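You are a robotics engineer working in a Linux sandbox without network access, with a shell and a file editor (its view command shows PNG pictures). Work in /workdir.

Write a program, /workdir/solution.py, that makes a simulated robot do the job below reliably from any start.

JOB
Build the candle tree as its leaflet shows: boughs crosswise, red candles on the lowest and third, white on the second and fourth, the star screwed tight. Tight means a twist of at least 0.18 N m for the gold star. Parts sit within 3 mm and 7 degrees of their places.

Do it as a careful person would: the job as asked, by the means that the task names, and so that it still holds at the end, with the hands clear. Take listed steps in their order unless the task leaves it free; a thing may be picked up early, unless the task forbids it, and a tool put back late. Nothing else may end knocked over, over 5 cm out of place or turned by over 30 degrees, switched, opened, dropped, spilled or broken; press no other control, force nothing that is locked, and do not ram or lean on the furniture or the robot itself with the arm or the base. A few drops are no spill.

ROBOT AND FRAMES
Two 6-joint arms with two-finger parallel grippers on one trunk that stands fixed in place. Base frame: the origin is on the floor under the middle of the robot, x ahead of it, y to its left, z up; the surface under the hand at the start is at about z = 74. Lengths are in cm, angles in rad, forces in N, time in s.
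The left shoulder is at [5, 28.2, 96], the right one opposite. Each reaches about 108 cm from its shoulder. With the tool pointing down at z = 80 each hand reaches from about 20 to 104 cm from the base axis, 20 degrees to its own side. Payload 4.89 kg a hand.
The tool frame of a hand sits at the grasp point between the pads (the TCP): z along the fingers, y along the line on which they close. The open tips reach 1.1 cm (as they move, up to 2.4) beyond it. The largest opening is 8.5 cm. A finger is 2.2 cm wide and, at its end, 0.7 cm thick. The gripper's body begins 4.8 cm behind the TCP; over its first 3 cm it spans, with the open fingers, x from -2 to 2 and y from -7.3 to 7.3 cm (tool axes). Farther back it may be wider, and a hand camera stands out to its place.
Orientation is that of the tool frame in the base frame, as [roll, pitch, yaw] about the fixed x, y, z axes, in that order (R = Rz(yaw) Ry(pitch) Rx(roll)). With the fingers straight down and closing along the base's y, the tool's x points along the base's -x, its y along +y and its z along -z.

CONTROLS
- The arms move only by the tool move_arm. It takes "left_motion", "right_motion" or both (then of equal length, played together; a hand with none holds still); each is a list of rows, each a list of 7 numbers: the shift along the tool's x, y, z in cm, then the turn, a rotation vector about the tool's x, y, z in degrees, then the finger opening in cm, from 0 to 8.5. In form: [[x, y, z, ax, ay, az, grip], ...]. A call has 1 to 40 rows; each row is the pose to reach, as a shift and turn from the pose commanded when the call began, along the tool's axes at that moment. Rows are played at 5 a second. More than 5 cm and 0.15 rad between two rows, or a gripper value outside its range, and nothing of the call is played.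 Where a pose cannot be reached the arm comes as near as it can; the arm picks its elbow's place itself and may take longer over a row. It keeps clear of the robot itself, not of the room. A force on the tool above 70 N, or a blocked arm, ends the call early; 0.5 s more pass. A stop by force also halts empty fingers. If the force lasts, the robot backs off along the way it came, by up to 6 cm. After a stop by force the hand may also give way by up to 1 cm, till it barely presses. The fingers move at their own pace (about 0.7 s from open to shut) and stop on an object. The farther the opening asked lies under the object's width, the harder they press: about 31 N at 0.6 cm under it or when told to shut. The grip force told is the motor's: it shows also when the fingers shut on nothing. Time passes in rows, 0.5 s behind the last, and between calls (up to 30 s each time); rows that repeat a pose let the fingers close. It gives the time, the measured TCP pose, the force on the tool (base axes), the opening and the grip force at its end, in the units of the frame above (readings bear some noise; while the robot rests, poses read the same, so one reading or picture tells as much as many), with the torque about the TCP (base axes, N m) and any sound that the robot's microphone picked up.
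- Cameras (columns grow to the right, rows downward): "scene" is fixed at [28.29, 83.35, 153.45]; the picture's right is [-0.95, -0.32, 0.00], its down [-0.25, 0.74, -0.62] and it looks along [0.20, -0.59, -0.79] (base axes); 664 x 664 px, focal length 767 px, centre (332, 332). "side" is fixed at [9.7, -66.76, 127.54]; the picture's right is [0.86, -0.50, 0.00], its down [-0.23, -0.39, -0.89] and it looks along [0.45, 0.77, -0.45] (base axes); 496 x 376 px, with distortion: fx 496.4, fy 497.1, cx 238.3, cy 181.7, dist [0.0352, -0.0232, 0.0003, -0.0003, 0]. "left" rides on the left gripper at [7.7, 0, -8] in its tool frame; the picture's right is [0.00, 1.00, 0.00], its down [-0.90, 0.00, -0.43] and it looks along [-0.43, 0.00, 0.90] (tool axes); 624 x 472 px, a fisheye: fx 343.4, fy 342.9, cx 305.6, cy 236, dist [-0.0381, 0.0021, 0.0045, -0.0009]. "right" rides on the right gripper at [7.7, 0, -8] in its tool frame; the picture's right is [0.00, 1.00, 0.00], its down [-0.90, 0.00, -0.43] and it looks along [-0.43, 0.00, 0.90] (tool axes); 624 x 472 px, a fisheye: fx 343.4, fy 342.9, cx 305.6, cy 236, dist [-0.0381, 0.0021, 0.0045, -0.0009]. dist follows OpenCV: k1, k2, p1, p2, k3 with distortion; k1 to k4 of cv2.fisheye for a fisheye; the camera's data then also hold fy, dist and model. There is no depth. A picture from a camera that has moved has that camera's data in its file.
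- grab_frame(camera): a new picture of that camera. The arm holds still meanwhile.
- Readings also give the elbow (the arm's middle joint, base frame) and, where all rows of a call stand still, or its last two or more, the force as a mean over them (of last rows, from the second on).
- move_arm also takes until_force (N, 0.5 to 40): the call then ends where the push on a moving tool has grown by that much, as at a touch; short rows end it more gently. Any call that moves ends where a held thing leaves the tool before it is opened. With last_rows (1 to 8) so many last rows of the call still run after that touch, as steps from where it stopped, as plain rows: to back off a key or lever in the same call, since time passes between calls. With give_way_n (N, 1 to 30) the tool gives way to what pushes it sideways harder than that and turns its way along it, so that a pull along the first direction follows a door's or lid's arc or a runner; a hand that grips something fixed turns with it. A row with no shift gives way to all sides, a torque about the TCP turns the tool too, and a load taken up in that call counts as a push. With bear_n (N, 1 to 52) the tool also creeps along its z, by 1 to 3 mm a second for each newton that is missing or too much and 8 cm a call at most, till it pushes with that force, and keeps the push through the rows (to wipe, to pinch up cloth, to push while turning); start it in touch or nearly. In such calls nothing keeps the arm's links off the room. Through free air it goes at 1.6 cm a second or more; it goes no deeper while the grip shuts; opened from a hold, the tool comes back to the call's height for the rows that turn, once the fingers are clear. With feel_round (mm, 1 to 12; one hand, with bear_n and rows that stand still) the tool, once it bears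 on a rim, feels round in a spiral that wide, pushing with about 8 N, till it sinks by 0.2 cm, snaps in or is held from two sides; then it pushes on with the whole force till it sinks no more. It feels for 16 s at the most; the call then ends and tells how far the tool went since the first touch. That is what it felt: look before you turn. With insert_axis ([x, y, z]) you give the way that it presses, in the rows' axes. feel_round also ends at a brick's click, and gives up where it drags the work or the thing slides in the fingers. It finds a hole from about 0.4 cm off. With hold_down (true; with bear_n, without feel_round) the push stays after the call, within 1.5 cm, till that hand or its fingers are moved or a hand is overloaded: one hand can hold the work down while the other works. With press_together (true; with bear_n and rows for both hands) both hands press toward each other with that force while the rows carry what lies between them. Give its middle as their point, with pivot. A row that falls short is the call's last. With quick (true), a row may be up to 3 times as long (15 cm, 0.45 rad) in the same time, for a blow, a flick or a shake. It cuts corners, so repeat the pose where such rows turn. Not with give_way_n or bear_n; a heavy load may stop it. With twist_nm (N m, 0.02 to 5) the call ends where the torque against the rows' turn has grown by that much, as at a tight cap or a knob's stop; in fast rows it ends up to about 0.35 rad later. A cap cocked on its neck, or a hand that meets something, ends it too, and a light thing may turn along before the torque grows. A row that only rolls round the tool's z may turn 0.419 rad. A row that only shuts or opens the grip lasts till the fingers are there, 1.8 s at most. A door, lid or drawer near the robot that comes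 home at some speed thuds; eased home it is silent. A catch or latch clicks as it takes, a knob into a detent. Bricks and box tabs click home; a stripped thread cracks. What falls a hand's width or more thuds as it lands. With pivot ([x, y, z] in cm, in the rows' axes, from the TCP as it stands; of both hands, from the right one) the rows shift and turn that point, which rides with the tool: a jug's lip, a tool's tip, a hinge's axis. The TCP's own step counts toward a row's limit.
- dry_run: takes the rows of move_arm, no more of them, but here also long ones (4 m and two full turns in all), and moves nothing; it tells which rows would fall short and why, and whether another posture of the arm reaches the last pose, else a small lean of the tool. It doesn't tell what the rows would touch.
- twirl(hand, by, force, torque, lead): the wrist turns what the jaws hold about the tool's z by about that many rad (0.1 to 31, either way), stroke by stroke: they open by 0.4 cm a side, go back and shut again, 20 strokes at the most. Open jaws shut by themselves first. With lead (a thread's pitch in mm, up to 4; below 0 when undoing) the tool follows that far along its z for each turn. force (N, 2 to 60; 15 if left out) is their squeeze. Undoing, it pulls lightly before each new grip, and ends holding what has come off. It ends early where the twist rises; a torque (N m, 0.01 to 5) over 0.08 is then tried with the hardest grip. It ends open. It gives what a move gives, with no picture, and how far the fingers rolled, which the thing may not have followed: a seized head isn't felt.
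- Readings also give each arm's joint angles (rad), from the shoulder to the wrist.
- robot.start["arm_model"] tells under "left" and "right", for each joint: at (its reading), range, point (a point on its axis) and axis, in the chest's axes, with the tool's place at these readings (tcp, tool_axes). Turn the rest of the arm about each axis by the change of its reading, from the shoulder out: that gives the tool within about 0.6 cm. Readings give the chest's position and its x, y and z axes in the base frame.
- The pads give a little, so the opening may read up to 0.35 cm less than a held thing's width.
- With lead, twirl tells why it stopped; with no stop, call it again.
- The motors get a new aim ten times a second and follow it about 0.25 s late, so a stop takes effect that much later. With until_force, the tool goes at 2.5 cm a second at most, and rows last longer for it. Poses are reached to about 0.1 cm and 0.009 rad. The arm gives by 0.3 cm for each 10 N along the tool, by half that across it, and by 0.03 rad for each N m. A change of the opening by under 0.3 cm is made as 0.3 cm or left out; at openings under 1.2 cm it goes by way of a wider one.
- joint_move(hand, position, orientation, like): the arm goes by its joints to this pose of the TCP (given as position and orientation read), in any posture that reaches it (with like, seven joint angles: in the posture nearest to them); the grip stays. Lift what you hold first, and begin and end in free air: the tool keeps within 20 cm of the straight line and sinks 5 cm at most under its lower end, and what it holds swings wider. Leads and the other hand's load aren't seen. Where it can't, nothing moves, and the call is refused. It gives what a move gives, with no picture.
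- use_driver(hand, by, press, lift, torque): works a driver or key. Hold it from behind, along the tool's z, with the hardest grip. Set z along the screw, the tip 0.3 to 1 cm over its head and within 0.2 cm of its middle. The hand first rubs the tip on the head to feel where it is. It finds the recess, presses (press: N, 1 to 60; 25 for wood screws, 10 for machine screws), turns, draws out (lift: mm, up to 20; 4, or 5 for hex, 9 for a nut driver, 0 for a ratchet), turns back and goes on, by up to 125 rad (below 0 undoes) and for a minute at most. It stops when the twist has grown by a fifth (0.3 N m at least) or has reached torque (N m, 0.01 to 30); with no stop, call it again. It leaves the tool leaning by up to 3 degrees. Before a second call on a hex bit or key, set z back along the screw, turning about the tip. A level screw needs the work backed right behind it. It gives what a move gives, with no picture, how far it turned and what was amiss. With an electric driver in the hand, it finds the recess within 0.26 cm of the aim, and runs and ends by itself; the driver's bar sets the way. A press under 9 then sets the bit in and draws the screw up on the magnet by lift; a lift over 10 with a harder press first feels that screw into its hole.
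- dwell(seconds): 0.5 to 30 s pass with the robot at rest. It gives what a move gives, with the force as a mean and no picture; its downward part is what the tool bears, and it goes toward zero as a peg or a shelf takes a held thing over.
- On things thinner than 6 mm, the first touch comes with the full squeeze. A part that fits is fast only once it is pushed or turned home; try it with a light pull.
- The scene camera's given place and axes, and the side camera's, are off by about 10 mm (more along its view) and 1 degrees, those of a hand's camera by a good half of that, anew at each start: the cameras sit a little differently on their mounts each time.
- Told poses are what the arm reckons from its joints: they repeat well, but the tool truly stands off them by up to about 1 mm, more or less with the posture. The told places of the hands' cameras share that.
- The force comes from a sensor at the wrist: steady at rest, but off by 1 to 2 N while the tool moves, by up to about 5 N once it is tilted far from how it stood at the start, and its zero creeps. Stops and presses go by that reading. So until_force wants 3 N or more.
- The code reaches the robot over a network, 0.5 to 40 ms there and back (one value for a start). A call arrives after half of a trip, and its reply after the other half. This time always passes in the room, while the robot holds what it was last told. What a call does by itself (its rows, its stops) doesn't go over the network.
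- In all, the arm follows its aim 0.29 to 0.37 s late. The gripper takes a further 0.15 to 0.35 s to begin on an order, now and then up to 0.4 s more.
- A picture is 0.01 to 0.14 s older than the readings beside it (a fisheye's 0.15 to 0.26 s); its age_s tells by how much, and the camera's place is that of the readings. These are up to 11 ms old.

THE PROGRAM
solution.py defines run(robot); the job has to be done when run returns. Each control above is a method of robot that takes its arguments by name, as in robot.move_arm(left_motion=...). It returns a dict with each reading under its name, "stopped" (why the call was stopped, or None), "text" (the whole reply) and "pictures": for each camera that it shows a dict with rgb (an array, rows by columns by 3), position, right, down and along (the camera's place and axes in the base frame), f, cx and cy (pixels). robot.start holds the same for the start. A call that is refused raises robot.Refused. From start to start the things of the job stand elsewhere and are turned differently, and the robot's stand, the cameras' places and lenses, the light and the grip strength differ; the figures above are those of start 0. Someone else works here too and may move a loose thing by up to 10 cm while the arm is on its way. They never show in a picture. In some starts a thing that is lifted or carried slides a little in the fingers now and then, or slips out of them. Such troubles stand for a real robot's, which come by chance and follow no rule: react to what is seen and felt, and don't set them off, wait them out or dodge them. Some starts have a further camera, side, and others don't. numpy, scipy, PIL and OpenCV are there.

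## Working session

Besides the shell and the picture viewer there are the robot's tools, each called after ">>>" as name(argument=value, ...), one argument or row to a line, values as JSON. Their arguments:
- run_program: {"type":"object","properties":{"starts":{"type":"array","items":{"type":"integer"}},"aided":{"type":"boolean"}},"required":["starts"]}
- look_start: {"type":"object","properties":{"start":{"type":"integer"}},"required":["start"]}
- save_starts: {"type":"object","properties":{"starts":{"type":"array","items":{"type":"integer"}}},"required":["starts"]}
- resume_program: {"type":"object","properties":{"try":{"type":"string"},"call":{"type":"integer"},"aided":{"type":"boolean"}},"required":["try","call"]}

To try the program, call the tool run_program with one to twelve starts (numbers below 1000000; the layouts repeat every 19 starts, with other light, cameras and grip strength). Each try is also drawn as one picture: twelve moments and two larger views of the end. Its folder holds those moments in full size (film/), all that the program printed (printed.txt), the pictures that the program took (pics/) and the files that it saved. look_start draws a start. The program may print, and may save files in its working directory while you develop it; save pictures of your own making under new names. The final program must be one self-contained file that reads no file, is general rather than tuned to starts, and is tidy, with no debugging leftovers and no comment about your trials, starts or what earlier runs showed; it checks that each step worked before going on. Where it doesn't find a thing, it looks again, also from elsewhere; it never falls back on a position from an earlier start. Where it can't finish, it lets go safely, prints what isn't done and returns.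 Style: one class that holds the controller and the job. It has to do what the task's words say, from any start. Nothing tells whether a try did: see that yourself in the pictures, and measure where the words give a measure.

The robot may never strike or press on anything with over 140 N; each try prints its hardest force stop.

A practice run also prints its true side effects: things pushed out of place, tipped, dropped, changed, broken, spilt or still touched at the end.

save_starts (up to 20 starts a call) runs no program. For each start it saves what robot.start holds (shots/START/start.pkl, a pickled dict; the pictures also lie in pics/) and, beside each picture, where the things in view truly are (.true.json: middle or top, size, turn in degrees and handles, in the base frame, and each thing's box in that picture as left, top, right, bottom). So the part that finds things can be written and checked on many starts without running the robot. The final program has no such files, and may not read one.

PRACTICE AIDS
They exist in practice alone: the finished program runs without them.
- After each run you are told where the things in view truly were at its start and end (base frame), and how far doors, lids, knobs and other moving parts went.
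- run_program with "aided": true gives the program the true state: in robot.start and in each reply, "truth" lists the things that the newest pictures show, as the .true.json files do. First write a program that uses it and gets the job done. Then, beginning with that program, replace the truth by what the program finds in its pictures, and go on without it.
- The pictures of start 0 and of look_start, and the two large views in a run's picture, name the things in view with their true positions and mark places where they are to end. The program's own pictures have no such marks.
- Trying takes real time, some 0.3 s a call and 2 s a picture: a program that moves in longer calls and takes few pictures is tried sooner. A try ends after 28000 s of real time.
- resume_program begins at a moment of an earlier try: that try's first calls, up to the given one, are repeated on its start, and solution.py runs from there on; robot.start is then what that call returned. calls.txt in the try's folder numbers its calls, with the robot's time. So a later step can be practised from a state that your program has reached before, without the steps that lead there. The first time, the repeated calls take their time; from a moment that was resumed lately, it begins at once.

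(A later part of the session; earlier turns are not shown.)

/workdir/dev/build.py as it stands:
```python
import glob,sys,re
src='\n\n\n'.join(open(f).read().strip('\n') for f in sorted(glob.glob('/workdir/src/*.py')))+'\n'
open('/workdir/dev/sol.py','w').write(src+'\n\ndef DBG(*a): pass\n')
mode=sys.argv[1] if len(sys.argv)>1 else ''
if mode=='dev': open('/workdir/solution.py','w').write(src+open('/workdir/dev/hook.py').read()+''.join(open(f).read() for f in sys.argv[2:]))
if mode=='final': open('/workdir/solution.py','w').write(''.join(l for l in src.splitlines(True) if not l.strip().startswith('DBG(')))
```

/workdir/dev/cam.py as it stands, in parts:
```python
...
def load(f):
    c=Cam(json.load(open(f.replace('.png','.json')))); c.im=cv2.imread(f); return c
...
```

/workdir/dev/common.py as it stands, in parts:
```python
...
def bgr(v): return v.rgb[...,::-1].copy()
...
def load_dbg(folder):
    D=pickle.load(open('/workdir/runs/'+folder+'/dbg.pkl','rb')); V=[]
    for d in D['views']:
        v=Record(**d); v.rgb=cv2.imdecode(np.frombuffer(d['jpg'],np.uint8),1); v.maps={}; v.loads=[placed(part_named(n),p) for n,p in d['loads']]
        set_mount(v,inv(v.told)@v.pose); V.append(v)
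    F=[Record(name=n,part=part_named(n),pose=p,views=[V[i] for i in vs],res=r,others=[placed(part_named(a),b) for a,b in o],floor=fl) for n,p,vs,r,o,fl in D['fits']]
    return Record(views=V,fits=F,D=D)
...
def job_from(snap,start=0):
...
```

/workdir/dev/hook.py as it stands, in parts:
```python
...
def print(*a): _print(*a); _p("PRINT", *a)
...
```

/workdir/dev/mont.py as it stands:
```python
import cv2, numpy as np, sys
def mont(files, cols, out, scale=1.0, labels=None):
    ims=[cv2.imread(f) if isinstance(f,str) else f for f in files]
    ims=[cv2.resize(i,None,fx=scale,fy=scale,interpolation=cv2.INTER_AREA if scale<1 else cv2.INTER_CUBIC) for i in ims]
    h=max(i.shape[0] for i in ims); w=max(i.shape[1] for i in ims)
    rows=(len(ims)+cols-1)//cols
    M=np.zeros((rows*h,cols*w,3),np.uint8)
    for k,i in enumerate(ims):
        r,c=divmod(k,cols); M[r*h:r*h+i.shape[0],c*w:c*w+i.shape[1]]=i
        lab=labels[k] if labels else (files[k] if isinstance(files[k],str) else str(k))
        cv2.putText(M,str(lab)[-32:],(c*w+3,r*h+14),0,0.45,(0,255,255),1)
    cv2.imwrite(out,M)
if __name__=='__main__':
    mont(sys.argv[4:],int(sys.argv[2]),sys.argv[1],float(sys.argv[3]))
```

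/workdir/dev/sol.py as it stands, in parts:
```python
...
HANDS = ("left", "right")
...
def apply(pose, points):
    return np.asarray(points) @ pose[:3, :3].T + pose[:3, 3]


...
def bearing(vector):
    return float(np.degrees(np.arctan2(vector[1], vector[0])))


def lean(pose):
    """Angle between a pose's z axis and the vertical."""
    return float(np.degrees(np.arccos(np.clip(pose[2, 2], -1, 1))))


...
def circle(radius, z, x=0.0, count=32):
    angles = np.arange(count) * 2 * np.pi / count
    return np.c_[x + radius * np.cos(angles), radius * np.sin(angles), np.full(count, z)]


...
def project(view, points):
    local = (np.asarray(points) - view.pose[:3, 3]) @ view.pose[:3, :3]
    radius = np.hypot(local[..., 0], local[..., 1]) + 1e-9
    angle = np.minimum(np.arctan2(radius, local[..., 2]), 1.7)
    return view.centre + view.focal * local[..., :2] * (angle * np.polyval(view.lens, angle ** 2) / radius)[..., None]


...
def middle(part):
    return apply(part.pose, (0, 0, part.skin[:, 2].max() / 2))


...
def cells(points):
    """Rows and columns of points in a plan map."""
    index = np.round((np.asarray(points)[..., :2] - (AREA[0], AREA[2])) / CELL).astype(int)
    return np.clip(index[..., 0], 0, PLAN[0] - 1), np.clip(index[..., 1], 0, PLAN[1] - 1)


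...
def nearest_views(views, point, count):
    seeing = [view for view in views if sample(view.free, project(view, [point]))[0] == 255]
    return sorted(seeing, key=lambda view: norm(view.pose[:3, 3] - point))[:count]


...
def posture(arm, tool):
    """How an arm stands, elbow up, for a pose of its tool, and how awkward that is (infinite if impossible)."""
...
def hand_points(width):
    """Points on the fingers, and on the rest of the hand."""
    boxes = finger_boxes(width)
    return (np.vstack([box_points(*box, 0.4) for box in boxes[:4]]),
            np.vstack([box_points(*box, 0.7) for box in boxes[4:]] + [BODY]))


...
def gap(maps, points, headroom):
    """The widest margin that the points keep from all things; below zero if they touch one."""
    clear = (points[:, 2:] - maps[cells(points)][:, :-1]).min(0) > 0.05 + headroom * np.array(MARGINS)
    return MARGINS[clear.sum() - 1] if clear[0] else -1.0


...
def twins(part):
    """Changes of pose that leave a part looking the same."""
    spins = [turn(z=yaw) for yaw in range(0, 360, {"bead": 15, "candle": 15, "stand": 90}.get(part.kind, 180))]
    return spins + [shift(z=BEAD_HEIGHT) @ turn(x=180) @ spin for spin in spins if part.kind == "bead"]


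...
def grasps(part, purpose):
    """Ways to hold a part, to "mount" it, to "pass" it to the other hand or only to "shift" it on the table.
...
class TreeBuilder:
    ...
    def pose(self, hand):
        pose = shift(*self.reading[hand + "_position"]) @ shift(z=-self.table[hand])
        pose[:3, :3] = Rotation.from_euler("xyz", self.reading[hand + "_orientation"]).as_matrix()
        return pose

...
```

```bash
cd /workdir/dev && cat > t1.py <<'EOF'
from common import *
ims=[]
for s,p in ((0,(72.7,-0.3,3)),(6,(26.8,-54.6,1))):
    D=load_dbg(f'047_start{s}'); V=nearest_views(D.views[-40:],np.array(p,float),2)
    for v in V:
        c=project(v,[p])[0]; k=2.2; M=np.array([[k,0,200-k*c[0]],[0,k,200-k*c[1]]]); ims.append(cv2.warpAffine(bgr(v),M,(400,400),flags=cv2.INTER_CUBIC))
    del D
cv2.imwrite('/tmp/m.png',np.hstack(ims))
EOF
OMP_NUM_THREADS=1 python t1.py; grep -A4 "inject drop star" ../runs/047_start12/log.txt | cut -c1-200; grep -h HEARD ../runs/047_start12/log.txt
```

```text
PRINT inject drop star 12.62
    mv r t1353 c852 [ 37.75 -15.11  18.84] e [-0.03  0.01 -0.   -0.11  0.12  0.07] F [-0.2, -1.0, -0.3] w 4.22  heard: thud, thud, thud
HEARD heard: thud, thud, thud
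    mv r t1354 c853 [ 37.75 -15.11  18.84] e [-0.03  0.01 -0.   -0.11  0.12  0.07] F [-0.3, -1.1, -0.1] w 0.00  heard: thud
HEARD heard: thud
HEARD heard: thud
HEARD heard: thud
HEARD heard: thud
HEARD heard: thud, thud, thud
HEARD heard: thud
```

View /tmp/m.png

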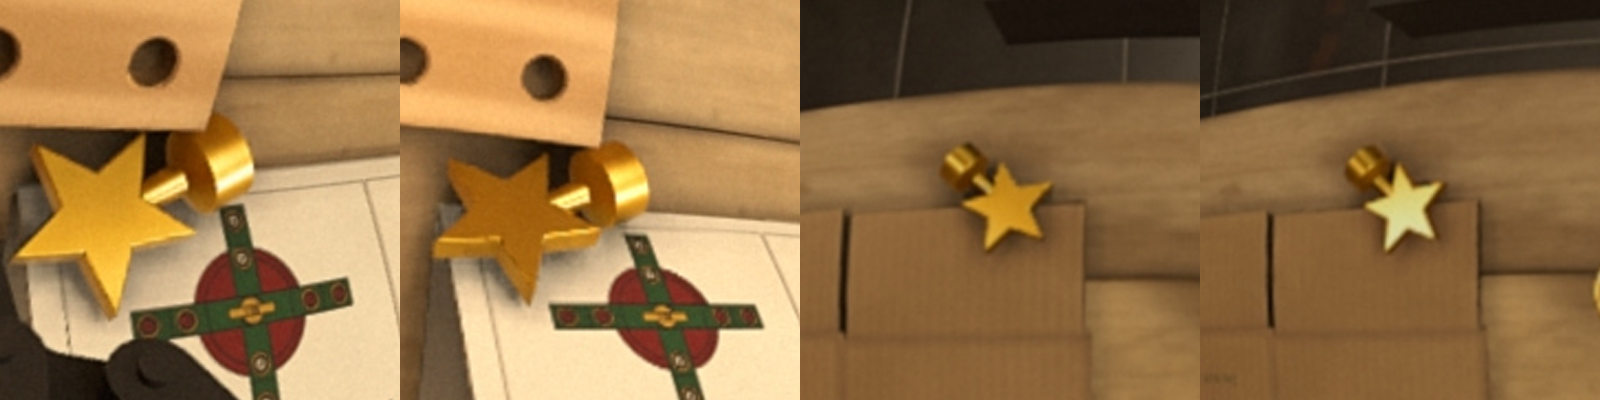

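```bash
cd /workdir/dev && cat > t1.py <<'EOF'
from common import *
import glob
ims=[]
f = lambda H: np.where((H < 0)[..., None], 90, cv2.applyColorMap(np.uint8(np.sqrt(np.clip(H, 0, 30) / 30) * 255), cv2.COLORMAP_TURBO)).astype(np.uint8)
for s in (0,6):
    D=pickle.load(open(f'/workdir/runs/047_start{s}/dbg.pkl','rb'))
    J=job_from(glob.glob(f'/workdir/runs/047_start{s}/snap18_*')[0][14:]); J.clutter=D['clutter'].astype(np.float32); J.relief=D['relief'].astype(np.float32)
    star=J.loose[0]; star.pose=D['loose'][0][1]; print(s,star.pose)
    maps=J.maps(star)
    for h in HANDS:
        for g in grasps(star,'shift')[::2]:
            for c in twins(star):
                t=star.pose@c@g.tool
                if lean(t)>118:
                    st=posture(J.arms[h],t); fi,re=(apply(t,p) for p in hand_points(round(g.opening,1)))
                    print(h,round(lean(t)),round(bearing(t[:,0])),'strain',st.strain,'y',round(t[2,1],2),fi[:,2].min().round(2),gap(maps,fi,0),gap(maps,re,0.6),(st.links[:,2]-7-np.maximum(maps[cells(st.links)][:,-1],0)).min().round(1))
    im=f(J.maps()[...,0]); r,c=cells(middle(star)); cv2.circle(im,(int(c),int(r)),20,(255,255,255)); ims.append(im)
cv2.imwrite('/tmp/m.png',np.hstack(ims))
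EOF
OMP_NUM_THREADS=1 python t1.py; cat ../src/2_survey.py
```

```text
0 [[ 0.32  0.87  0.37 72.2 ]
 [-0.06  0.41 -0.91  1.46]
 [-0.95  0.27  0.18  1.09]
 [ 0.    0.    0.    1.  ]]
left 157 110 strain 0.0 y 0.27 -0.62 -1.0 0.0 -9.3
left 135 102 strain 0.0 y 0.27 -0.65 -1.0 -1.0 -15.5
left 163 117 strain 0.0 y 0.27 -0.19 -1.0 -1.0 2.1
left 157 -70 strain 0.0 y -0.27 -0.62 -1.0 0.0 -9.3
left 135 -78 strain 0.0 y -0.27 -0.65 -1.0 -1.0 -15.5
left 163 -63 strain 0.0 y -0.27 -0.19 -1.0 -1.0 2.1
right 157 110 strain 0.0 y 0.27 -0.62 -1.0 0.0 -3.9
right 135 102 strain 0.0 y 0.27 -0.65 -1.0 -1.0 -11.4
right 163 117 strain 0.0 y 0.27 -0.19 -1.0 -1.0 11.7
right 157 -70 strain 0.0 y -0.27 -0.62 -1.0 0.0 -3.9
right 135 -78 strain 0.0 y -0.27 -0.65 -1.0 -1.0 -11.4
right 163 -63 strain 0.0 y -0.27 -0.19 -1.0 -1.0 11.7
6 [[  0.02  -0.73   0.68  24.32]
 [ -0.01   0.68   0.73 -57.26]
 [ -1.    -0.02   0.     1.5 ]
 [  0.     0.     0.     1.  ]]
left 173 -133 strain inf y -0.02 0.54 -1.0 3.0 12.1
left 148 -132 strain inf y -0.02 0.44 -1.0 3.0 10.7
left 162 -133 strain inf y -0.02 0.62 -1.0 3.0 9.7
left 173 47 strain inf y 0.02 0.54 -1.0 3.0 12.1
left 148 48 strain inf y 0.02 0.44 -1.0 3.0 10.7
left 162 47 strain inf y 0.02 0.62 -1.0 3.0 9.7
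right 173 -133 strain inf y -0.02 0.54 -1.0 3.0 13.5
right 148 -132 strain inf y -0.02 0.44 -1.0 3.0 10.7
right 162 -133 strain inf y -0.02 0.62 -1.0 3.0 10.9
right 173 47 strain inf y 0.02 0.54 -1.0 3.0 13.5
right 148 48 strain inf y 0.02 0.44 -1.0 3.0 10.7
right 162 47 strain inf y 0.02 0.62 -1.0 3.0 10.9
# ---------------------------------------------------------------- camera mounts and relief

def grain(view, plane):
    """The table's grain as seen from above, and where bare table shows."""
    pixels, seen = plan_view(view, plane, 1.1)
    warm, yellow, light = chroma(sample(view.rgb, pixels), 1.0)
    wood = (seen & (abs(warm - view.tint[0]) < 0.13) & (abs(yellow - view.tint[1]) < 0.18)).astype(np.uint8)
    wood = cv2.morphologyEx(wood, cv2.MORPH_OPEN, np.ones((9, 9)))
    wood = cv2.morphologyEx(wood, cv2.MORPH_CLOSE, cv2.getStructuringElement(cv2.MORPH_ELLIPSE, (23, 23)))
    detail = np.tanh((light - cv2.GaussianBlur(light, (0, 0), 4)) / 0.05)
    return np.uint8(128 + 127 * detail), cv2.erode(wood, np.ones((57, 57))) > 0


def grain_matches(views, height, reach):
    """Patches of grain found in two views: the views' numbers, both pixels and a weight matrix."""
    step, half = 0.1, 24
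    plane = grid(step, height)
    grains = [grain(view, plane) for view in views]
    wide = half + reach
    found = []
    for row, col in itertools.product(*(range(wide, size - wide, 30) for size in plane.shape[:2])):
        seeing = [k for k, (_, wood) in enumerate(grains) if wood[row, col]]
        for i, j in itertools.combinations(seeing, 2):
            match = cv2.matchTemplate(grains[j][0][row - wide:row + wide + 1, col - wide:col + wide + 1],
                                      grains[i][0][row - half:row + half + 1, col - half:col + half + 1],
                                      cv2.TM_CCOEFF_NORMED)
            a, b = np.unravel_index(match.argmax(), match.shape)
            if match[a, b] < 0.6 or min(a, b) == 0 or max(a, b) == 2 * reach:
                continue
            top = match[a - 1:a + 2, b - 1:b + 2].astype(float)
            slope = np.array([top[2, 1] - top[0, 1], top[1, 2] - top[1, 0]]) / 2
            skew = (top[0, 2] + top[2, 0] - top[2, 2] - top[0, 0]) / 4
            bend = np.array([[top[:, 1] @ (-1, 2, -1), skew], [skew, top[1] @ (-1, 2, -1)]])
            if np.linalg.eigvalsh(bend)[0] > 0.002:
                offset = np.r_[np.linalg.solve(bend, slope) + (a - reach, b - reach), 0] * step
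                found.append((i, j, project(views[i], plane[row, col]), project(views[j], plane[row, col] + offset),
                              np.linalg.cholesky(bend / (1.03 - match[a, b])).T))
    return found


def calibrate(views):
    """Mount error of one camera and the table's height that make the grain agree in all views."""
    state = np.zeros(7)
    told = np.array([view.told for view in views])
    for reach, scales in ((25, (0.3, 0.05)), (5, (0.03,))):
        matches = grain_matches(views, state[6], reach)
        if len(matches) < 60:
            return None
        first, second, here, there, weights = map(np.array, zip(*matches))
        here, there = rays(views[0], here), rays(views[0], there)

        def misses(state):
            poses = told @ motion(state[:6])
            hits = []
            for index, ray in ((first, here), (second, there)):
                origin, way = poses[index, :3, 3], np.einsum("nij,nj->ni", poses[index, :3, :3], ray)
                hits.append(origin[:, :2] + way[:, :2] * (state[6] - origin[:, 2:]) / way[:, 2:])
            return np.einsum("nij,nj->ni", weights, hits[0] - hits[1]).ravel()

        for scale in scales:
            state = least_squares(misses, state, loss="cauchy", f_scale=scale).x
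        for view in views:
            set_mount(view, motion(state[:6]))
    return motion(state[:6]), state[6]


def stereo_points(first, second):
    """Surface points from two views taken at the same height."""
    eye, base = first.pose[:3, 3], second.pose[:2, 3] - first.pose[:2, 3]
    depth, length = eye[2], norm(base)
    step, frame = depth / 280, shift(*eye[:2]) @ turn(z=bearing(base))
    rough = grid(2.0, 0, (-2 * depth, 2 * depth, -2 * depth, 2 * depth))
    a, b = (rough[plan_view(view, apply(frame, rough))[1]] for view in (first, second))
    limits = (b[:, 0].min(), a[:, 0].max(), max(a[:, 1].min(), b[:, 1].min()), min(a[:, 1].max(), b[:, 1].max()))
    if limits[1] - limits[0] < 8 or limits[3] - limits[2] < 8:
        return np.zeros((0, 3))
    plane = apply(frame, grid(step, 0, limits).transpose(1, 0, 2))
    count = 16 * int(np.ceil(2.0 * length / step / 16))
    images, masks = [], []
    for view in (first, second):
        pixels, seen = plan_view(view, plane)
        logs = np.log(cv2.GaussianBlur(sample(view.rgb, pixels).astype(np.float32), (0, 0), 0.7) + 20)
        detail = np.clip(128 + 350 * (logs - cv2.GaussianBlur(logs, (0, 0), 5)), 0, 255).astype(np.uint8)
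        detail[~seen] = 128
        images.append(cv2.copyMakeBorder(detail, 0, 0, count, 8, cv2.BORDER_CONSTANT, value=(128,) * 3))
        masks.append(cv2.erode(seen.astype(np.uint8), np.ones((11, 11))) > 0)
    matcher = cv2.StereoSGBM_create(-4, count, 5, 600, 4800, 1, 63, 8, 80, 2, cv2.STEREO_SGBM_MODE_SGBM_3WAY)
    disparity = matcher.compute(*images)[:, count:-8] / 16
    row, col = np.nonzero(masks[0] & (disparity > -3))
    disparity = disparity[row, col]
    keep = (col > disparity) & masks[1][row, np.clip(col - disparity, 0, plane.shape[1] - 1).astype(int)]
    return eye + (plane[row[keep], col[keep]] - eye) * (length / (length + disparity[keep, None] * step))


def relief(views):
    """Plan map of the height above the table where three pairs of views agree on it; -1 elsewhere."""
    size = (PLAN[0] // 2, PLAN[1] // 2, 62)
    votes, hits = np.zeros(size, np.uint8), np.zeros(size, bool)
    for first, second in itertools.combinations(views, 2):
        if 0.12 < apart(first.pose, second.pose) / first.pose[2, 3] < 0.42:
            index = np.round((stereo_points(first, second) - (AREA[0], AREA[2], 0)) / (2 * CELL)).astype(int)
            index = index[((index >= 0) & (index < size)).all(1)]
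            solid = np.bincount(np.ravel_multi_index(index.T, size), minlength=votes.size).reshape(size) >= 3
            hits |= solid
            votes += ndimage.maximum_filter(solid, (1, 1, 3))
    solid = hits & (votes >= 3) & (votes > votes.max(2, keepdims=True) // 3)
    heights = np.where(solid.any(2), (size[2] - 1 - solid[..., ::-1].argmax(2)) * 2 * CELL, -1)
    return heights.repeat(2, 0).repeat(2, 1).astype(np.float32)


def disc(radius):
    return cv2.getStructuringElement(cv2.MORPH_ELLIPSE, (2 * int(round(radius / CELL)) + 1,) * 2)


def far_edge(heights):
    """The row of a relief at which the table ends. A wall is taken to stand there."""
    table = cv2.morphologyEx(np.uint8((heights >= 0) & (heights < 0.75)), cv2.MORPH_OPEN, disc(1.5))
    return np.nonzero(table.any(1))[0].max() - 5


def filled(heights):
    """A relief without stray specks or what lies beside the table. What a tall thing hides counts as rising on."""
    known = cv2.morphologyEx((heights >= 0).astype(np.uint8), cv2.MORPH_OPEN, np.ones((5, 5)))
    table = cv2.morphologyEx(known * (heights < 0.75), cv2.MORPH_OPEN, disc(1.5))
    if table.any():
        table = np.maximum.accumulate(cv2.fillConvexPoly(table, cv2.convexHull(cv2.findNonZero(table)), 1))
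        known *= table
    distance, nearest = ndimage.distance_transform_edt(known == 0, return_indices=True)
    heights = cv2.medianBlur(np.maximum(heights[tuple(nearest)], 0), 5)
    tall = cv2.dilate(cv2.erode(known * (heights > 2.5), disc(1)), disc(2))[tuple(nearest)] * (heights > 7)
    slope, strip = 1.2 * grid(CELL)[..., 0], np.ones((1, 33))
    fronts = np.where(cv2.morphologyEx(tall * known, cv2.MORPH_OPEN, strip), heights - slope, -999)
    behind = cv2.morphologyEx(np.maximum.accumulate(fronts) + slope, cv2.MORPH_CLOSE, strip)
    heights = np.where(tall, heights + distance * CELL, np.minimum(heights, 7) * table)
    return np.minimum(np.where(known, heights, np.maximum(heights, behind)), 30).astype(np.float32)
```

View /tmp/m.png

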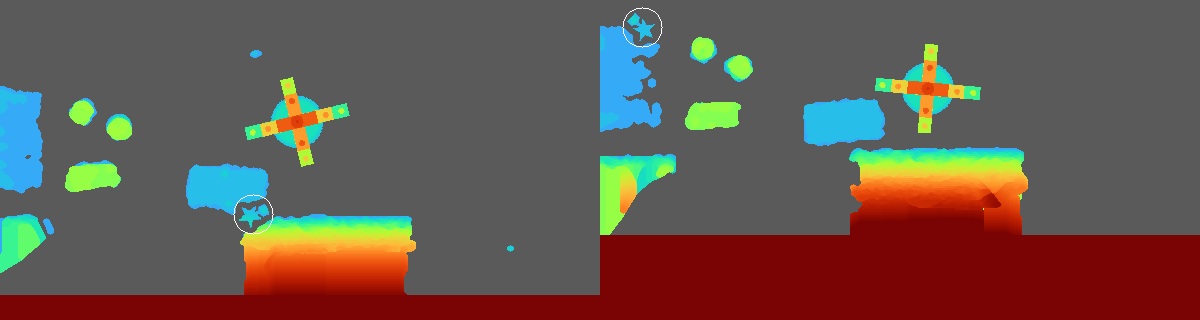

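```bash
cd /workdir && python dev/build.py final && wc solution.py && awk 'length>120 {print FILENAME": "FNR": "length}' src/*.py && cat dev/build.py && sed -n 1,420p solution.py
```

```text
 1891 11722 98439 solution.py
src/3_parts.py: 48: 122
src/4_fit.py: 271: 122
src/5_plan.py: 159: 122
src/6_job.py: 458: 134
src/6_job.py: 470: 125
src/6_job.py: 614: 121
src/6_job.py: 837: 122
src/6_job.py: 984: 122
import glob,sys,re
src='\n\n\n'.join(open(f).read().strip('\n') for f in sorted(glob.glob('/workdir/src/*.py')))+'\n'
open('/workdir/dev/sol.py','w').write(src+'\n\ndef DBG(*a): pass\n')
mode=sys.argv[1] if len(sys.argv)>1 else ''
if mode=='dev': open('/workdir/solution.py','w').write(src+open('/workdir/dev/hook.py').read()+''.join(open(f).read() for f in sys.argv[2:]))
if mode=='final': open('/workdir/solution.py','w').write(''.join(l for l in src.splitlines(True) if not l.strip().startswith('DBG(')))
"""Builds the candle tree.

Lengths are in cm, angles in degrees and poses are 4 x 4 matrices. Places are in the robot's base
frame, except that heights count from the table's top.
"""
import functools
import itertools
from types import SimpleNamespace as Record

import cv2
import numpy as np
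from numpy.linalg import inv, norm
from scipy import ndimage
from scipy.optimize import least_squares
from scipy.spatial import ConvexHull
from scipy.spatial.distance import cdist
from scipy.spatial.transform import Rotation

HANDS = ("left", "right")
OTHER = {"left": "right", "right": "left"}
SIDE = {"left": 1, "right": -1}
TABLE = 74.0  # above the floor, until it has been measured
AREA = (20.0, 100.0, -65.0, 85.0)  # x and y limits of the region that is searched
CELL = 0.25  # of plan maps
PLAN = (int((AREA[1] - AREA[0]) / CELL), int((AREA[3] - AREA[2]) / CELL))
CAMERA = np.array([7.7, 0.0, -8.0])  # in the tool frame


# ---------------------------------------------------------------- geometry

def shift(x=0.0, y=0.0, z=0.0):
    pose = np.eye(4)
    pose[:3, 3] = x, y, z
    return pose


def motion(vector):
    """Pose from a shift and a rotation vector."""
    pose = shift(*vector[:3])
    pose[:3, :3] = cv2.Rodrigues(np.radians(np.asarray(vector[3:], float)))[0]
    return pose


def turn(x=0.0, y=0.0, z=0.0):
    return motion((0, 0, 0, x, y, z))


def as_vector(pose):
    return np.r_[pose[:3, 3], Rotation.from_matrix(pose[:3, :3]).as_rotvec(degrees=True)]


def apply(pose, points):
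    return np.asarray(points) @ pose[:3, :3].T + pose[:3, 3]


def unit(vectors):
    return vectors / (norm(vectors, axis=-1, keepdims=True) + 1e-12)


def wrap(angle, period=360):
    return (angle + period / 2) % period - period / 2


def bearing(vector):
    return float(np.degrees(np.arctan2(vector[1], vector[0])))


def lean(pose):
    """Angle between a pose's z axis and the vertical."""
    return float(np.degrees(np.arccos(np.clip(pose[2, 2], -1, 1))))


def apart(a, b):
    """Horizontal distance of two poses."""
    return float(norm(a[:2, 3] - b[:2, 3]))


def pointing(yaw=0.0, tilt=0.0):
    """Tool attitude, fingers down. A tilt below zero lowers the camera's side."""
    return turn(z=yaw) @ turn(y=180 + tilt)


def at_height(pose, height):
    return shift(z=height - pose[2, 3]) @ pose


def upright(pose, height=0.0):
    """A pose without its lean, at a height."""
    return shift(*pose[:2, 3], height) @ turn(z=bearing(pose[:, 0]))


def circle(radius, z, x=0.0, count=32):
    angles = np.arange(count) * 2 * np.pi / count
    return np.c_[x + radius * np.cos(angles), radius * np.sin(angles), np.full(count, z)]


def rectangle(half_x, half_y, z):
    return np.array([[half_x, half_y, z], [-half_x, half_y, z], [-half_x, -half_y, z], [half_x, -half_y, z]])


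def box_points(low, high, spacing):
    """Points on the faces of a box."""
    axes = [np.linspace(a, b, int(np.ceil((b - a) / spacing)) + 1) for a, b in zip(low, high)]
    points = np.stack(np.meshgrid(*axes), -1).reshape(-1, 3)
    return points[(np.isclose(points, low) | np.isclose(points, high)).any(1)]


def finger_boxes(width):
    """The moving parts of a gripper at this opening, as (low, high) corners in the tool frame."""
    half = width / 2
    tip = np.sqrt(5.7 ** 2 - (half - 0.6) ** 2) - 3.3
    rows = ((1.1, half, half + 0.7, tip - 0.65, tip), (1.1, half, half + 1.3, tip - 3.75, tip - 0.65),
            (1.4, half, half + 2.9, tip - 6.2, tip - 3.7), (2.0, 0.0, 6.3 + width / 8.5, -8.3, tip - 6.0))
    return [box for x, y0, y1, z0, z1 in rows
            for box in (((-x, y0, z0), (x, y1, z1)), ((-x, -y1, z0), (x, -y0, z1)))]


# ---------------------------------------------------------------- pictures

def make_view(picture, hand, tool, width):
    """A hand camera's picture with its geometry; `pose` is corrected once the mount is known."""
    left, _, right = np.linalg.svd(np.array([picture["right"], picture["down"], picture["along"]], float).T)
    told = shift(*picture["position"])
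    told[:3, :3] = left @ right
    return Record(hand=hand, tool=tool, width=width, told=told, pose=told, maps={}, loads=[],
                  rgb=np.asarray(picture["rgb"], np.uint8),
                  focal=np.array([picture["f"], picture.get("fy", picture["f"])]),
                  centre=np.array([picture["cx"], picture["cy"]]), lens=np.r_[picture["dist"][3::-1], 1.0])


def project(view, points):
    local = (np.asarray(points) - view.pose[:3, 3]) @ view.pose[:3, :3]
    radius = np.hypot(local[..., 0], local[..., 1]) + 1e-9
    angle = np.minimum(np.arctan2(radius, local[..., 2]), 1.7)
    return view.centre + view.focal * local[..., :2] * (angle * np.polyval(view.lens, angle ** 2) / radius)[..., None]


def rays(view, pixels):
    """Directions of pixels in the camera's own frame."""
    flat = (np.asarray(pixels) - view.centre) / view.focal
    angle = radius = norm(flat, axis=-1, keepdims=True) + 1e-9
    for _ in range(6):
        angle = radius / np.polyval(view.lens, angle ** 2)
    return np.concatenate([flat / radius * np.sin(angle), np.cos(angle)], -1)


def sample(image, pixels):
    """Image values at a list or a grid of pixel positions; zero outside."""
    pixels = np.asarray(pixels, np.float32)
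    if pixels.ndim == 2:
        return cv2.remap(image, pixels[None], None, cv2.INTER_LINEAR)[0]
    return cv2.remap(image, pixels, None, cv2.INTER_LINEAR)


def set_mount(view, mount):
    """Corrects the camera's pose and marks the pixels that the gripper leaves free."""
    view.pose = view.told @ mount
    view.free = np.zeros(view.rgb.shape[:2], np.uint8)
    cv2.circle(view.free, tuple(int(c) for c in view.centre), int(view.focal[0]), 255, -1)
    view.free[:3] = view.free[-3:] = view.free[:, :3] = view.free[:, -3:] = 0
    for low, high in finger_boxes(view.width):
        outline = project(view, apply(view.tool, box_points(np.add(low, -0.15), np.add(high, 0.15), 1.0)))
        cv2.fillConvexPoly(view.free, cv2.convexHull(outline.astype(np.int32)), 0)


def grid(step, z=0.0, area=AREA):
    """Points of a level plane; rows run along x and columns along y."""
    x, y = np.meshgrid(np.arange(area[0], area[1], step), np.arange(area[2], area[3], step), indexing="ij")
    return np.stack([x, y, np.full_like(x, z)], -1)


def plan_view(view, plane, slant=1.2):
    """Pixel positions of a grid's points, and which of these the view sees steeply enough."""
    pixels, steep = [], []
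    for strip in np.array_split(plane, 1 + plane.size // 100000):  # in strips, to save memory
        offset = strip - view.pose[:3, 3]
        pixels.append(project(view, strip).astype(np.float32))
        steep.append(norm(offset[..., :2], axis=-1) < -slant * offset[..., 2])
    pixels = np.concatenate(pixels)
    return pixels, (sample(view.free, pixels) == 255) & np.concatenate(steep)


def chroma(rgb, blur=0.8):
    """Log ratios of red to green and of green to blue, and the log brightness."""
    logs = np.log(cv2.GaussianBlur(rgb.astype(np.float32), (0, 0), blur) + 8)
    return logs[..., 0] - logs[..., 1], logs[..., 1] - logs[..., 2], logs[..., 1]


def table_tint(views):
    """The commonest chroma of the bright pixels: the table's, as this camera renders it."""
    found = []
    for view in views:
        warm, yellow, light = chroma(view.rgb, 2)
        bright = (view.free > 0) & (light > np.median(light[view.free > 0]) - 0.2)
        found.append(np.c_[warm[bright], yellow[bright]][::17])
    found = np.concatenate(found)
    tint = np.median(found, 0)
    for _ in range(5):
        tint = found[(abs(found - tint) < (0.1, 0.15)).all(1)].mean(0)
    return tint


# ---------------------------------------------------------------- camera mounts and relief

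def grain(view, plane):
    """The table's grain as seen from above, and where bare table shows."""
    pixels, seen = plan_view(view, plane, 1.1)
    warm, yellow, light = chroma(sample(view.rgb, pixels), 1.0)
    wood = (seen & (abs(warm - view.tint[0]) < 0.13) & (abs(yellow - view.tint[1]) < 0.18)).astype(np.uint8)
    wood = cv2.morphologyEx(wood, cv2.MORPH_OPEN, np.ones((9, 9)))
    wood = cv2.morphologyEx(wood, cv2.MORPH_CLOSE, cv2.getStructuringElement(cv2.MORPH_ELLIPSE, (23, 23)))
    detail = np.tanh((light - cv2.GaussianBlur(light, (0, 0), 4)) / 0.05)
    return np.uint8(128 + 127 * detail), cv2.erode(wood, np.ones((57, 57))) > 0


def grain_matches(views, height, reach):
    """Patches of grain found in two views: the views' numbers, both pixels and a weight matrix."""
    step, half = 0.1, 24
    plane = grid(step, height)
    grains = [grain(view, plane) for view in views]
    wide = half + reach
    found = []
    for row, col in itertools.product(*(range(wide, size - wide, 30) for size in plane.shape[:2])):
        seeing = [k for k, (_, wood) in enumerate(grains) if wood[row, col]]
        for i, j in itertools.combinations(seeing, 2):
            match = cv2.matchTemplate(grains[j][0][row - wide:row + wide + 1, col - wide:col + wide + 1],
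                                      grains[i][0][row - half:row + half + 1, col - half:col + half + 1],
                                      cv2.TM_CCOEFF_NORMED)
            a, b = np.unravel_index(match.argmax(), match.shape)
            if match[a, b] < 0.6 or min(a, b) == 0 or max(a, b) == 2 * reach:
                continue
            top = match[a - 1:a + 2, b - 1:b + 2].astype(float)
            slope = np.array([top[2, 1] - top[0, 1], top[1, 2] - top[1, 0]]) / 2
            skew = (top[0, 2] + top[2, 0] - top[2, 2] - top[0, 0]) / 4
            bend = np.array([[top[:, 1] @ (-1, 2, -1), skew], [skew, top[1] @ (-1, 2, -1)]])
            if np.linalg.eigvalsh(bend)[0] > 0.002:
                offset = np.r_[np.linalg.solve(bend, slope) + (a - reach, b - reach), 0] * step
                found.append((i, j, project(views[i], plane[row, col]), project(views[j], plane[row, col] + offset),
                              np.linalg.cholesky(bend / (1.03 - match[a, b])).T))
    return found


def calibrate(views):
    """Mount error of one camera and the table's height that make the grain agree in all views."""
    state = np.zeros(7)
    told = np.array([view.told for view in views])
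    for reach, scales in ((25, (0.3, 0.05)), (5, (0.03,))):
        matches = grain_matches(views, state[6], reach)
        if len(matches) < 60:
            return None
        first, second, here, there, weights = map(np.array, zip(*matches))
        here, there = rays(views[0], here), rays(views[0], there)

        def misses(state):
            poses = told @ motion(state[:6])
            hits = []
            for index, ray in ((first, here), (second, there)):
                origin, way = poses[index, :3, 3], np.einsum("nij,nj->ni", poses[index, :3, :3], ray)
                hits.append(origin[:, :2] + way[:, :2] * (state[6] - origin[:, 2:]) / way[:, 2:])
            return np.einsum("nij,nj->ni", weights, hits[0] - hits[1]).ravel()

        for scale in scales:
            state = least_squares(misses, state, loss="cauchy", f_scale=scale).x
        for view in views:
            set_mount(view, motion(state[:6]))
    return motion(state[:6]), state[6]


def stereo_points(first, second):
    """Surface points from two views taken at the same height."""
    eye, base = first.pose[:3, 3], second.pose[:2, 3] - first.pose[:2, 3]
    depth, length = eye[2], norm(base)
    step, frame = depth / 280, shift(*eye[:2]) @ turn(z=bearing(base))
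    rough = grid(2.0, 0, (-2 * depth, 2 * depth, -2 * depth, 2 * depth))
    a, b = (rough[plan_view(view, apply(frame, rough))[1]] for view in (first, second))
    limits = (b[:, 0].min(), a[:, 0].max(), max(a[:, 1].min(), b[:, 1].min()), min(a[:, 1].max(), b[:, 1].max()))
    if limits[1] - limits[0] < 8 or limits[3] - limits[2] < 8:
        return np.zeros((0, 3))
    plane = apply(frame, grid(step, 0, limits).transpose(1, 0, 2))
    count = 16 * int(np.ceil(2.0 * length / step / 16))
    images, masks = [], []
    for view in (first, second):
        pixels, seen = plan_view(view, plane)
        logs = np.log(cv2.GaussianBlur(sample(view.rgb, pixels).astype(np.float32), (0, 0), 0.7) + 20)
        detail = np.clip(128 + 350 * (logs - cv2.GaussianBlur(logs, (0, 0), 5)), 0, 255).astype(np.uint8)
        detail[~seen] = 128
        images.append(cv2.copyMakeBorder(detail, 0, 0, count, 8, cv2.BORDER_CONSTANT, value=(128,) * 3))
        masks.append(cv2.erode(seen.astype(np.uint8), np.ones((11, 11))) > 0)
    matcher = cv2.StereoSGBM_create(-4, count, 5, 600, 4800, 1, 63, 8, 80, 2, cv2.STEREO_SGBM_MODE_SGBM_3WAY)
    disparity = matcher.compute(*images)[:, count:-8] / 16
    row, col = np.nonzero(masks[0] & (disparity > -3))
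    disparity = disparity[row, col]
    keep = (col > disparity) & masks[1][row, np.clip(col - disparity, 0, plane.shape[1] - 1).astype(int)]
    return eye + (plane[row[keep], col[keep]] - eye) * (length / (length + disparity[keep, None] * step))


def relief(views):
    """Plan map of the height above the table where three pairs of views agree on it; -1 elsewhere."""
    size = (PLAN[0] // 2, PLAN[1] // 2, 62)
    votes, hits = np.zeros(size, np.uint8), np.zeros(size, bool)
    for first, second in itertools.combinations(views, 2):
        if 0.12 < apart(first.pose, second.pose) / first.pose[2, 3] < 0.42:
            index = np.round((stereo_points(first, second) - (AREA[0], AREA[2], 0)) / (2 * CELL)).astype(int)
            index = index[((index >= 0) & (index < size)).all(1)]
            solid = np.bincount(np.ravel_multi_index(index.T, size), minlength=votes.size).reshape(size) >= 3
            hits |= solid
            votes += ndimage.maximum_filter(solid, (1, 1, 3))
    solid = hits & (votes >= 3) & (votes > votes.max(2, keepdims=True) // 3)
    heights = np.where(solid.any(2), (size[2] - 1 - solid[..., ::-1].argmax(2)) * 2 * CELL, -1)
    return heights.repeat(2, 0).repeat(2, 1).astype(np.float32)


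def disc(radius):
    return cv2.getStructuringElement(cv2.MORPH_ELLIPSE, (2 * int(round(radius / CELL)) + 1,) * 2)


def far_edge(heights):
    """The row of a relief at which the table ends. A wall is taken to stand there."""
    table = cv2.morphologyEx(np.uint8((heights >= 0) & (heights < 0.75)), cv2.MORPH_OPEN, disc(1.5))
    return np.nonzero(table.any(1))[0].max() - 5


def filled(heights):
    """A relief without stray specks or what lies beside the table. What a tall thing hides counts as rising on."""
    known = cv2.morphologyEx((heights >= 0).astype(np.uint8), cv2.MORPH_OPEN, np.ones((5, 5)))
    table = cv2.morphologyEx(known * (heights < 0.75), cv2.MORPH_OPEN, disc(1.5))
    if table.any():
        table = np.maximum.accumulate(cv2.fillConvexPoly(table, cv2.convexHull(cv2.findNonZero(table)), 1))
        known *= table
    distance, nearest = ndimage.distance_transform_edt(known == 0, return_indices=True)
    heights = cv2.medianBlur(np.maximum(heights[tuple(nearest)], 0), 5)
    tall = cv2.dilate(cv2.erode(known * (heights > 2.5), disc(1)), disc(2))[tuple(nearest)] * (heights > 7)
    slope, strip = 1.2 * grid(CELL)[..., 0], np.ones((1, 33))
    fronts = np.where(cv2.morphologyEx(tall * known, cv2.MORPH_OPEN, strip), heights - slope, -999)
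    behind = cv2.morphologyEx(np.maximum.accumulate(fronts) + slope, cv2.MORPH_CLOSE, strip)
    heights = np.where(tall, heights + distance * CELL, np.minimum(heights, 7) * table)
    return np.minimum(np.where(known, heights, np.maximum(heights, behind)), 30).astype(np.float32)


# ---------------------------------------------------------------- the parts
# A part is a set of convex pieces, with its origin in the middle of its foot and z up its axis.
# Marks are closed lines on level faces; rests are the attitudes in which it can lie on a table.

BASE_TOP, POST_TOP, STUD_TOP = 3.2, 21.6, 23.1
BOUGH_HEIGHT, BEAD_HEIGHT, CANDLE_HEIGHT = 1.2, 2.5, 5.4
CUP_INSET, CUP_FLOOR, RACK_FLOOR = 1.6, 0.3, 0.6
OVERTURNED = shift(z=BOUGH_HEIGHT) @ turn(x=180)  # a bough, cups down
LEAFLET = ((26, "red"), (22, "white"), (18, "red"), (14, "white"), (10, None))  # bough length, candles


def bough_seat(level):
    """On the stand; each bough lies across the one below."""
    return shift(z=BASE_TOP + level * (BOUGH_HEIGHT + BEAD_HEIGHT)) @ turn(z=90 * level)


def cup_seats(bough):
    return [shift(end * (bough.length / 2 - CUP_INSET), 0, CUP_FLOOR) for end in (-1, 1)]


def piece(colour, *rings):
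    points = np.vstack(rings)
    hull = ConvexHull(points)
    return Record(colour=colour, points=points[hull.vertices], planes=np.unique(hull.equations.round(4), axis=0),
                  centre=points.mean(0), radius=norm(points - points.mean(0), axis=1).max())


def lathe(colour, *profile, count=24):
    return piece(colour, *(circle(radius, z, count=count) for radius, z in profile))


def make_part(kind, name, pieces, marks=(), rests=(shift(),)):
    skin = []
    for item in pieces:
        low, high = item.points.min(0), item.points.max(0)
        axes = [np.linspace(a, b, int((b - a) / 0.2) + 2) for a, b in zip(low, high)]
        points = np.stack(np.meshgrid(*axes), -1).reshape(-1, 3)
        depth = functools.reduce(np.maximum, (points @ plane[:3] + plane[3] for plane in item.planes))
        skin += [item.points, points[(depth < 0.01) & (depth > -0.2)]]
    return Record(kind=kind, name=name, colour=pieces[0].colour, pieces=pieces, marks=list(marks), rests=rests,
                  skin=np.vstack(skin), pose=None, last_seen=None, host=None, seat=None)


def make_stand():
    post = [rectangle(*halves, z) for half, z in ((0.62, BASE_TOP), (0.62, 21.1), (0.4, POST_TOP))
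            for halves in ((half, 0.8 * half), (0.8 * half, half))]
    return make_part("stand", "stand", [lathe("red", (6.47, 0), (6.47, 2.2), (5.3, BASE_TOP), count=48),
                                        piece("wood", *post), lathe("any", (0.27, POST_TOP), (0.27, STUD_TOP), count=12)])


def make_bough(length, cups):
    marks = [rectangle(0.7, 0.7, z) for z in (0.05, BOUGH_HEIGHT - 0.05)]
    marks += [circle(1.2, BOUGH_HEIGHT, end * (length / 2 - CUP_INSET)) for end in (-1, 1) if cups]
    bar = piece("green", rectangle(length / 2, 1.5, 0), rectangle(length / 2, 1.5, BOUGH_HEIGHT))
    rests = (shift(), OVERTURNED, shift(0, 0.6, 1.5) @ turn(x=90))
    bough = make_part("bough", f"{length} cm bough", [bar], marks, rests)
    bough.length = length
    return bough


def make_bead():
    body = lathe("wood", (1.25, 0), (1.5, 0.28), (1.5, 2.22), (1.25, BEAD_HEIGHT))
    return make_part("bead", "bead", [body], [circle(0.83, 2.43), circle(0.83, 0.07)],
                     (shift(), shift(-1.25, 0, 1.5) @ turn(y=90)))


def make_candle(colour):
    body = lathe(colour, (0.65, 0), (0.65, 4.65), (0.22, 5.3), count=16)
    return make_part("candle", colour + " candle", [body], rests=(shift(), shift(-2.6, 0, 0.65) @ turn(y=90)))


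def make_star():
    """The plate lies in the y-z plane."""
    pieces = [lathe("gold", (1.35, 0), (1.35, 1.4), (0.5, 1.9)), lathe("gold", (0.44, 1.9), (0.44, 3.4), count=12)]
    for point in range(5):
        angles = np.radians(72 * point + np.array([0, 36, 180, -36]))
        radii = np.array([2.8, 1.2, 0.5, 1.2])
        kite = np.c_[radii * np.sin(angles), 4.53 + radii * np.cos(angles)]
        pieces.append(piece("gold", *(np.c_[np.full(4, x), kite] for x in (-0.5, 0.5))))
    rests = (shift(-3.5, 0, 1.35) @ turn(y=96.7), shift())
    return make_part("star", "star", pieces, [circle(0.33, 0), circle(1.35, 1.4)], rests)
```

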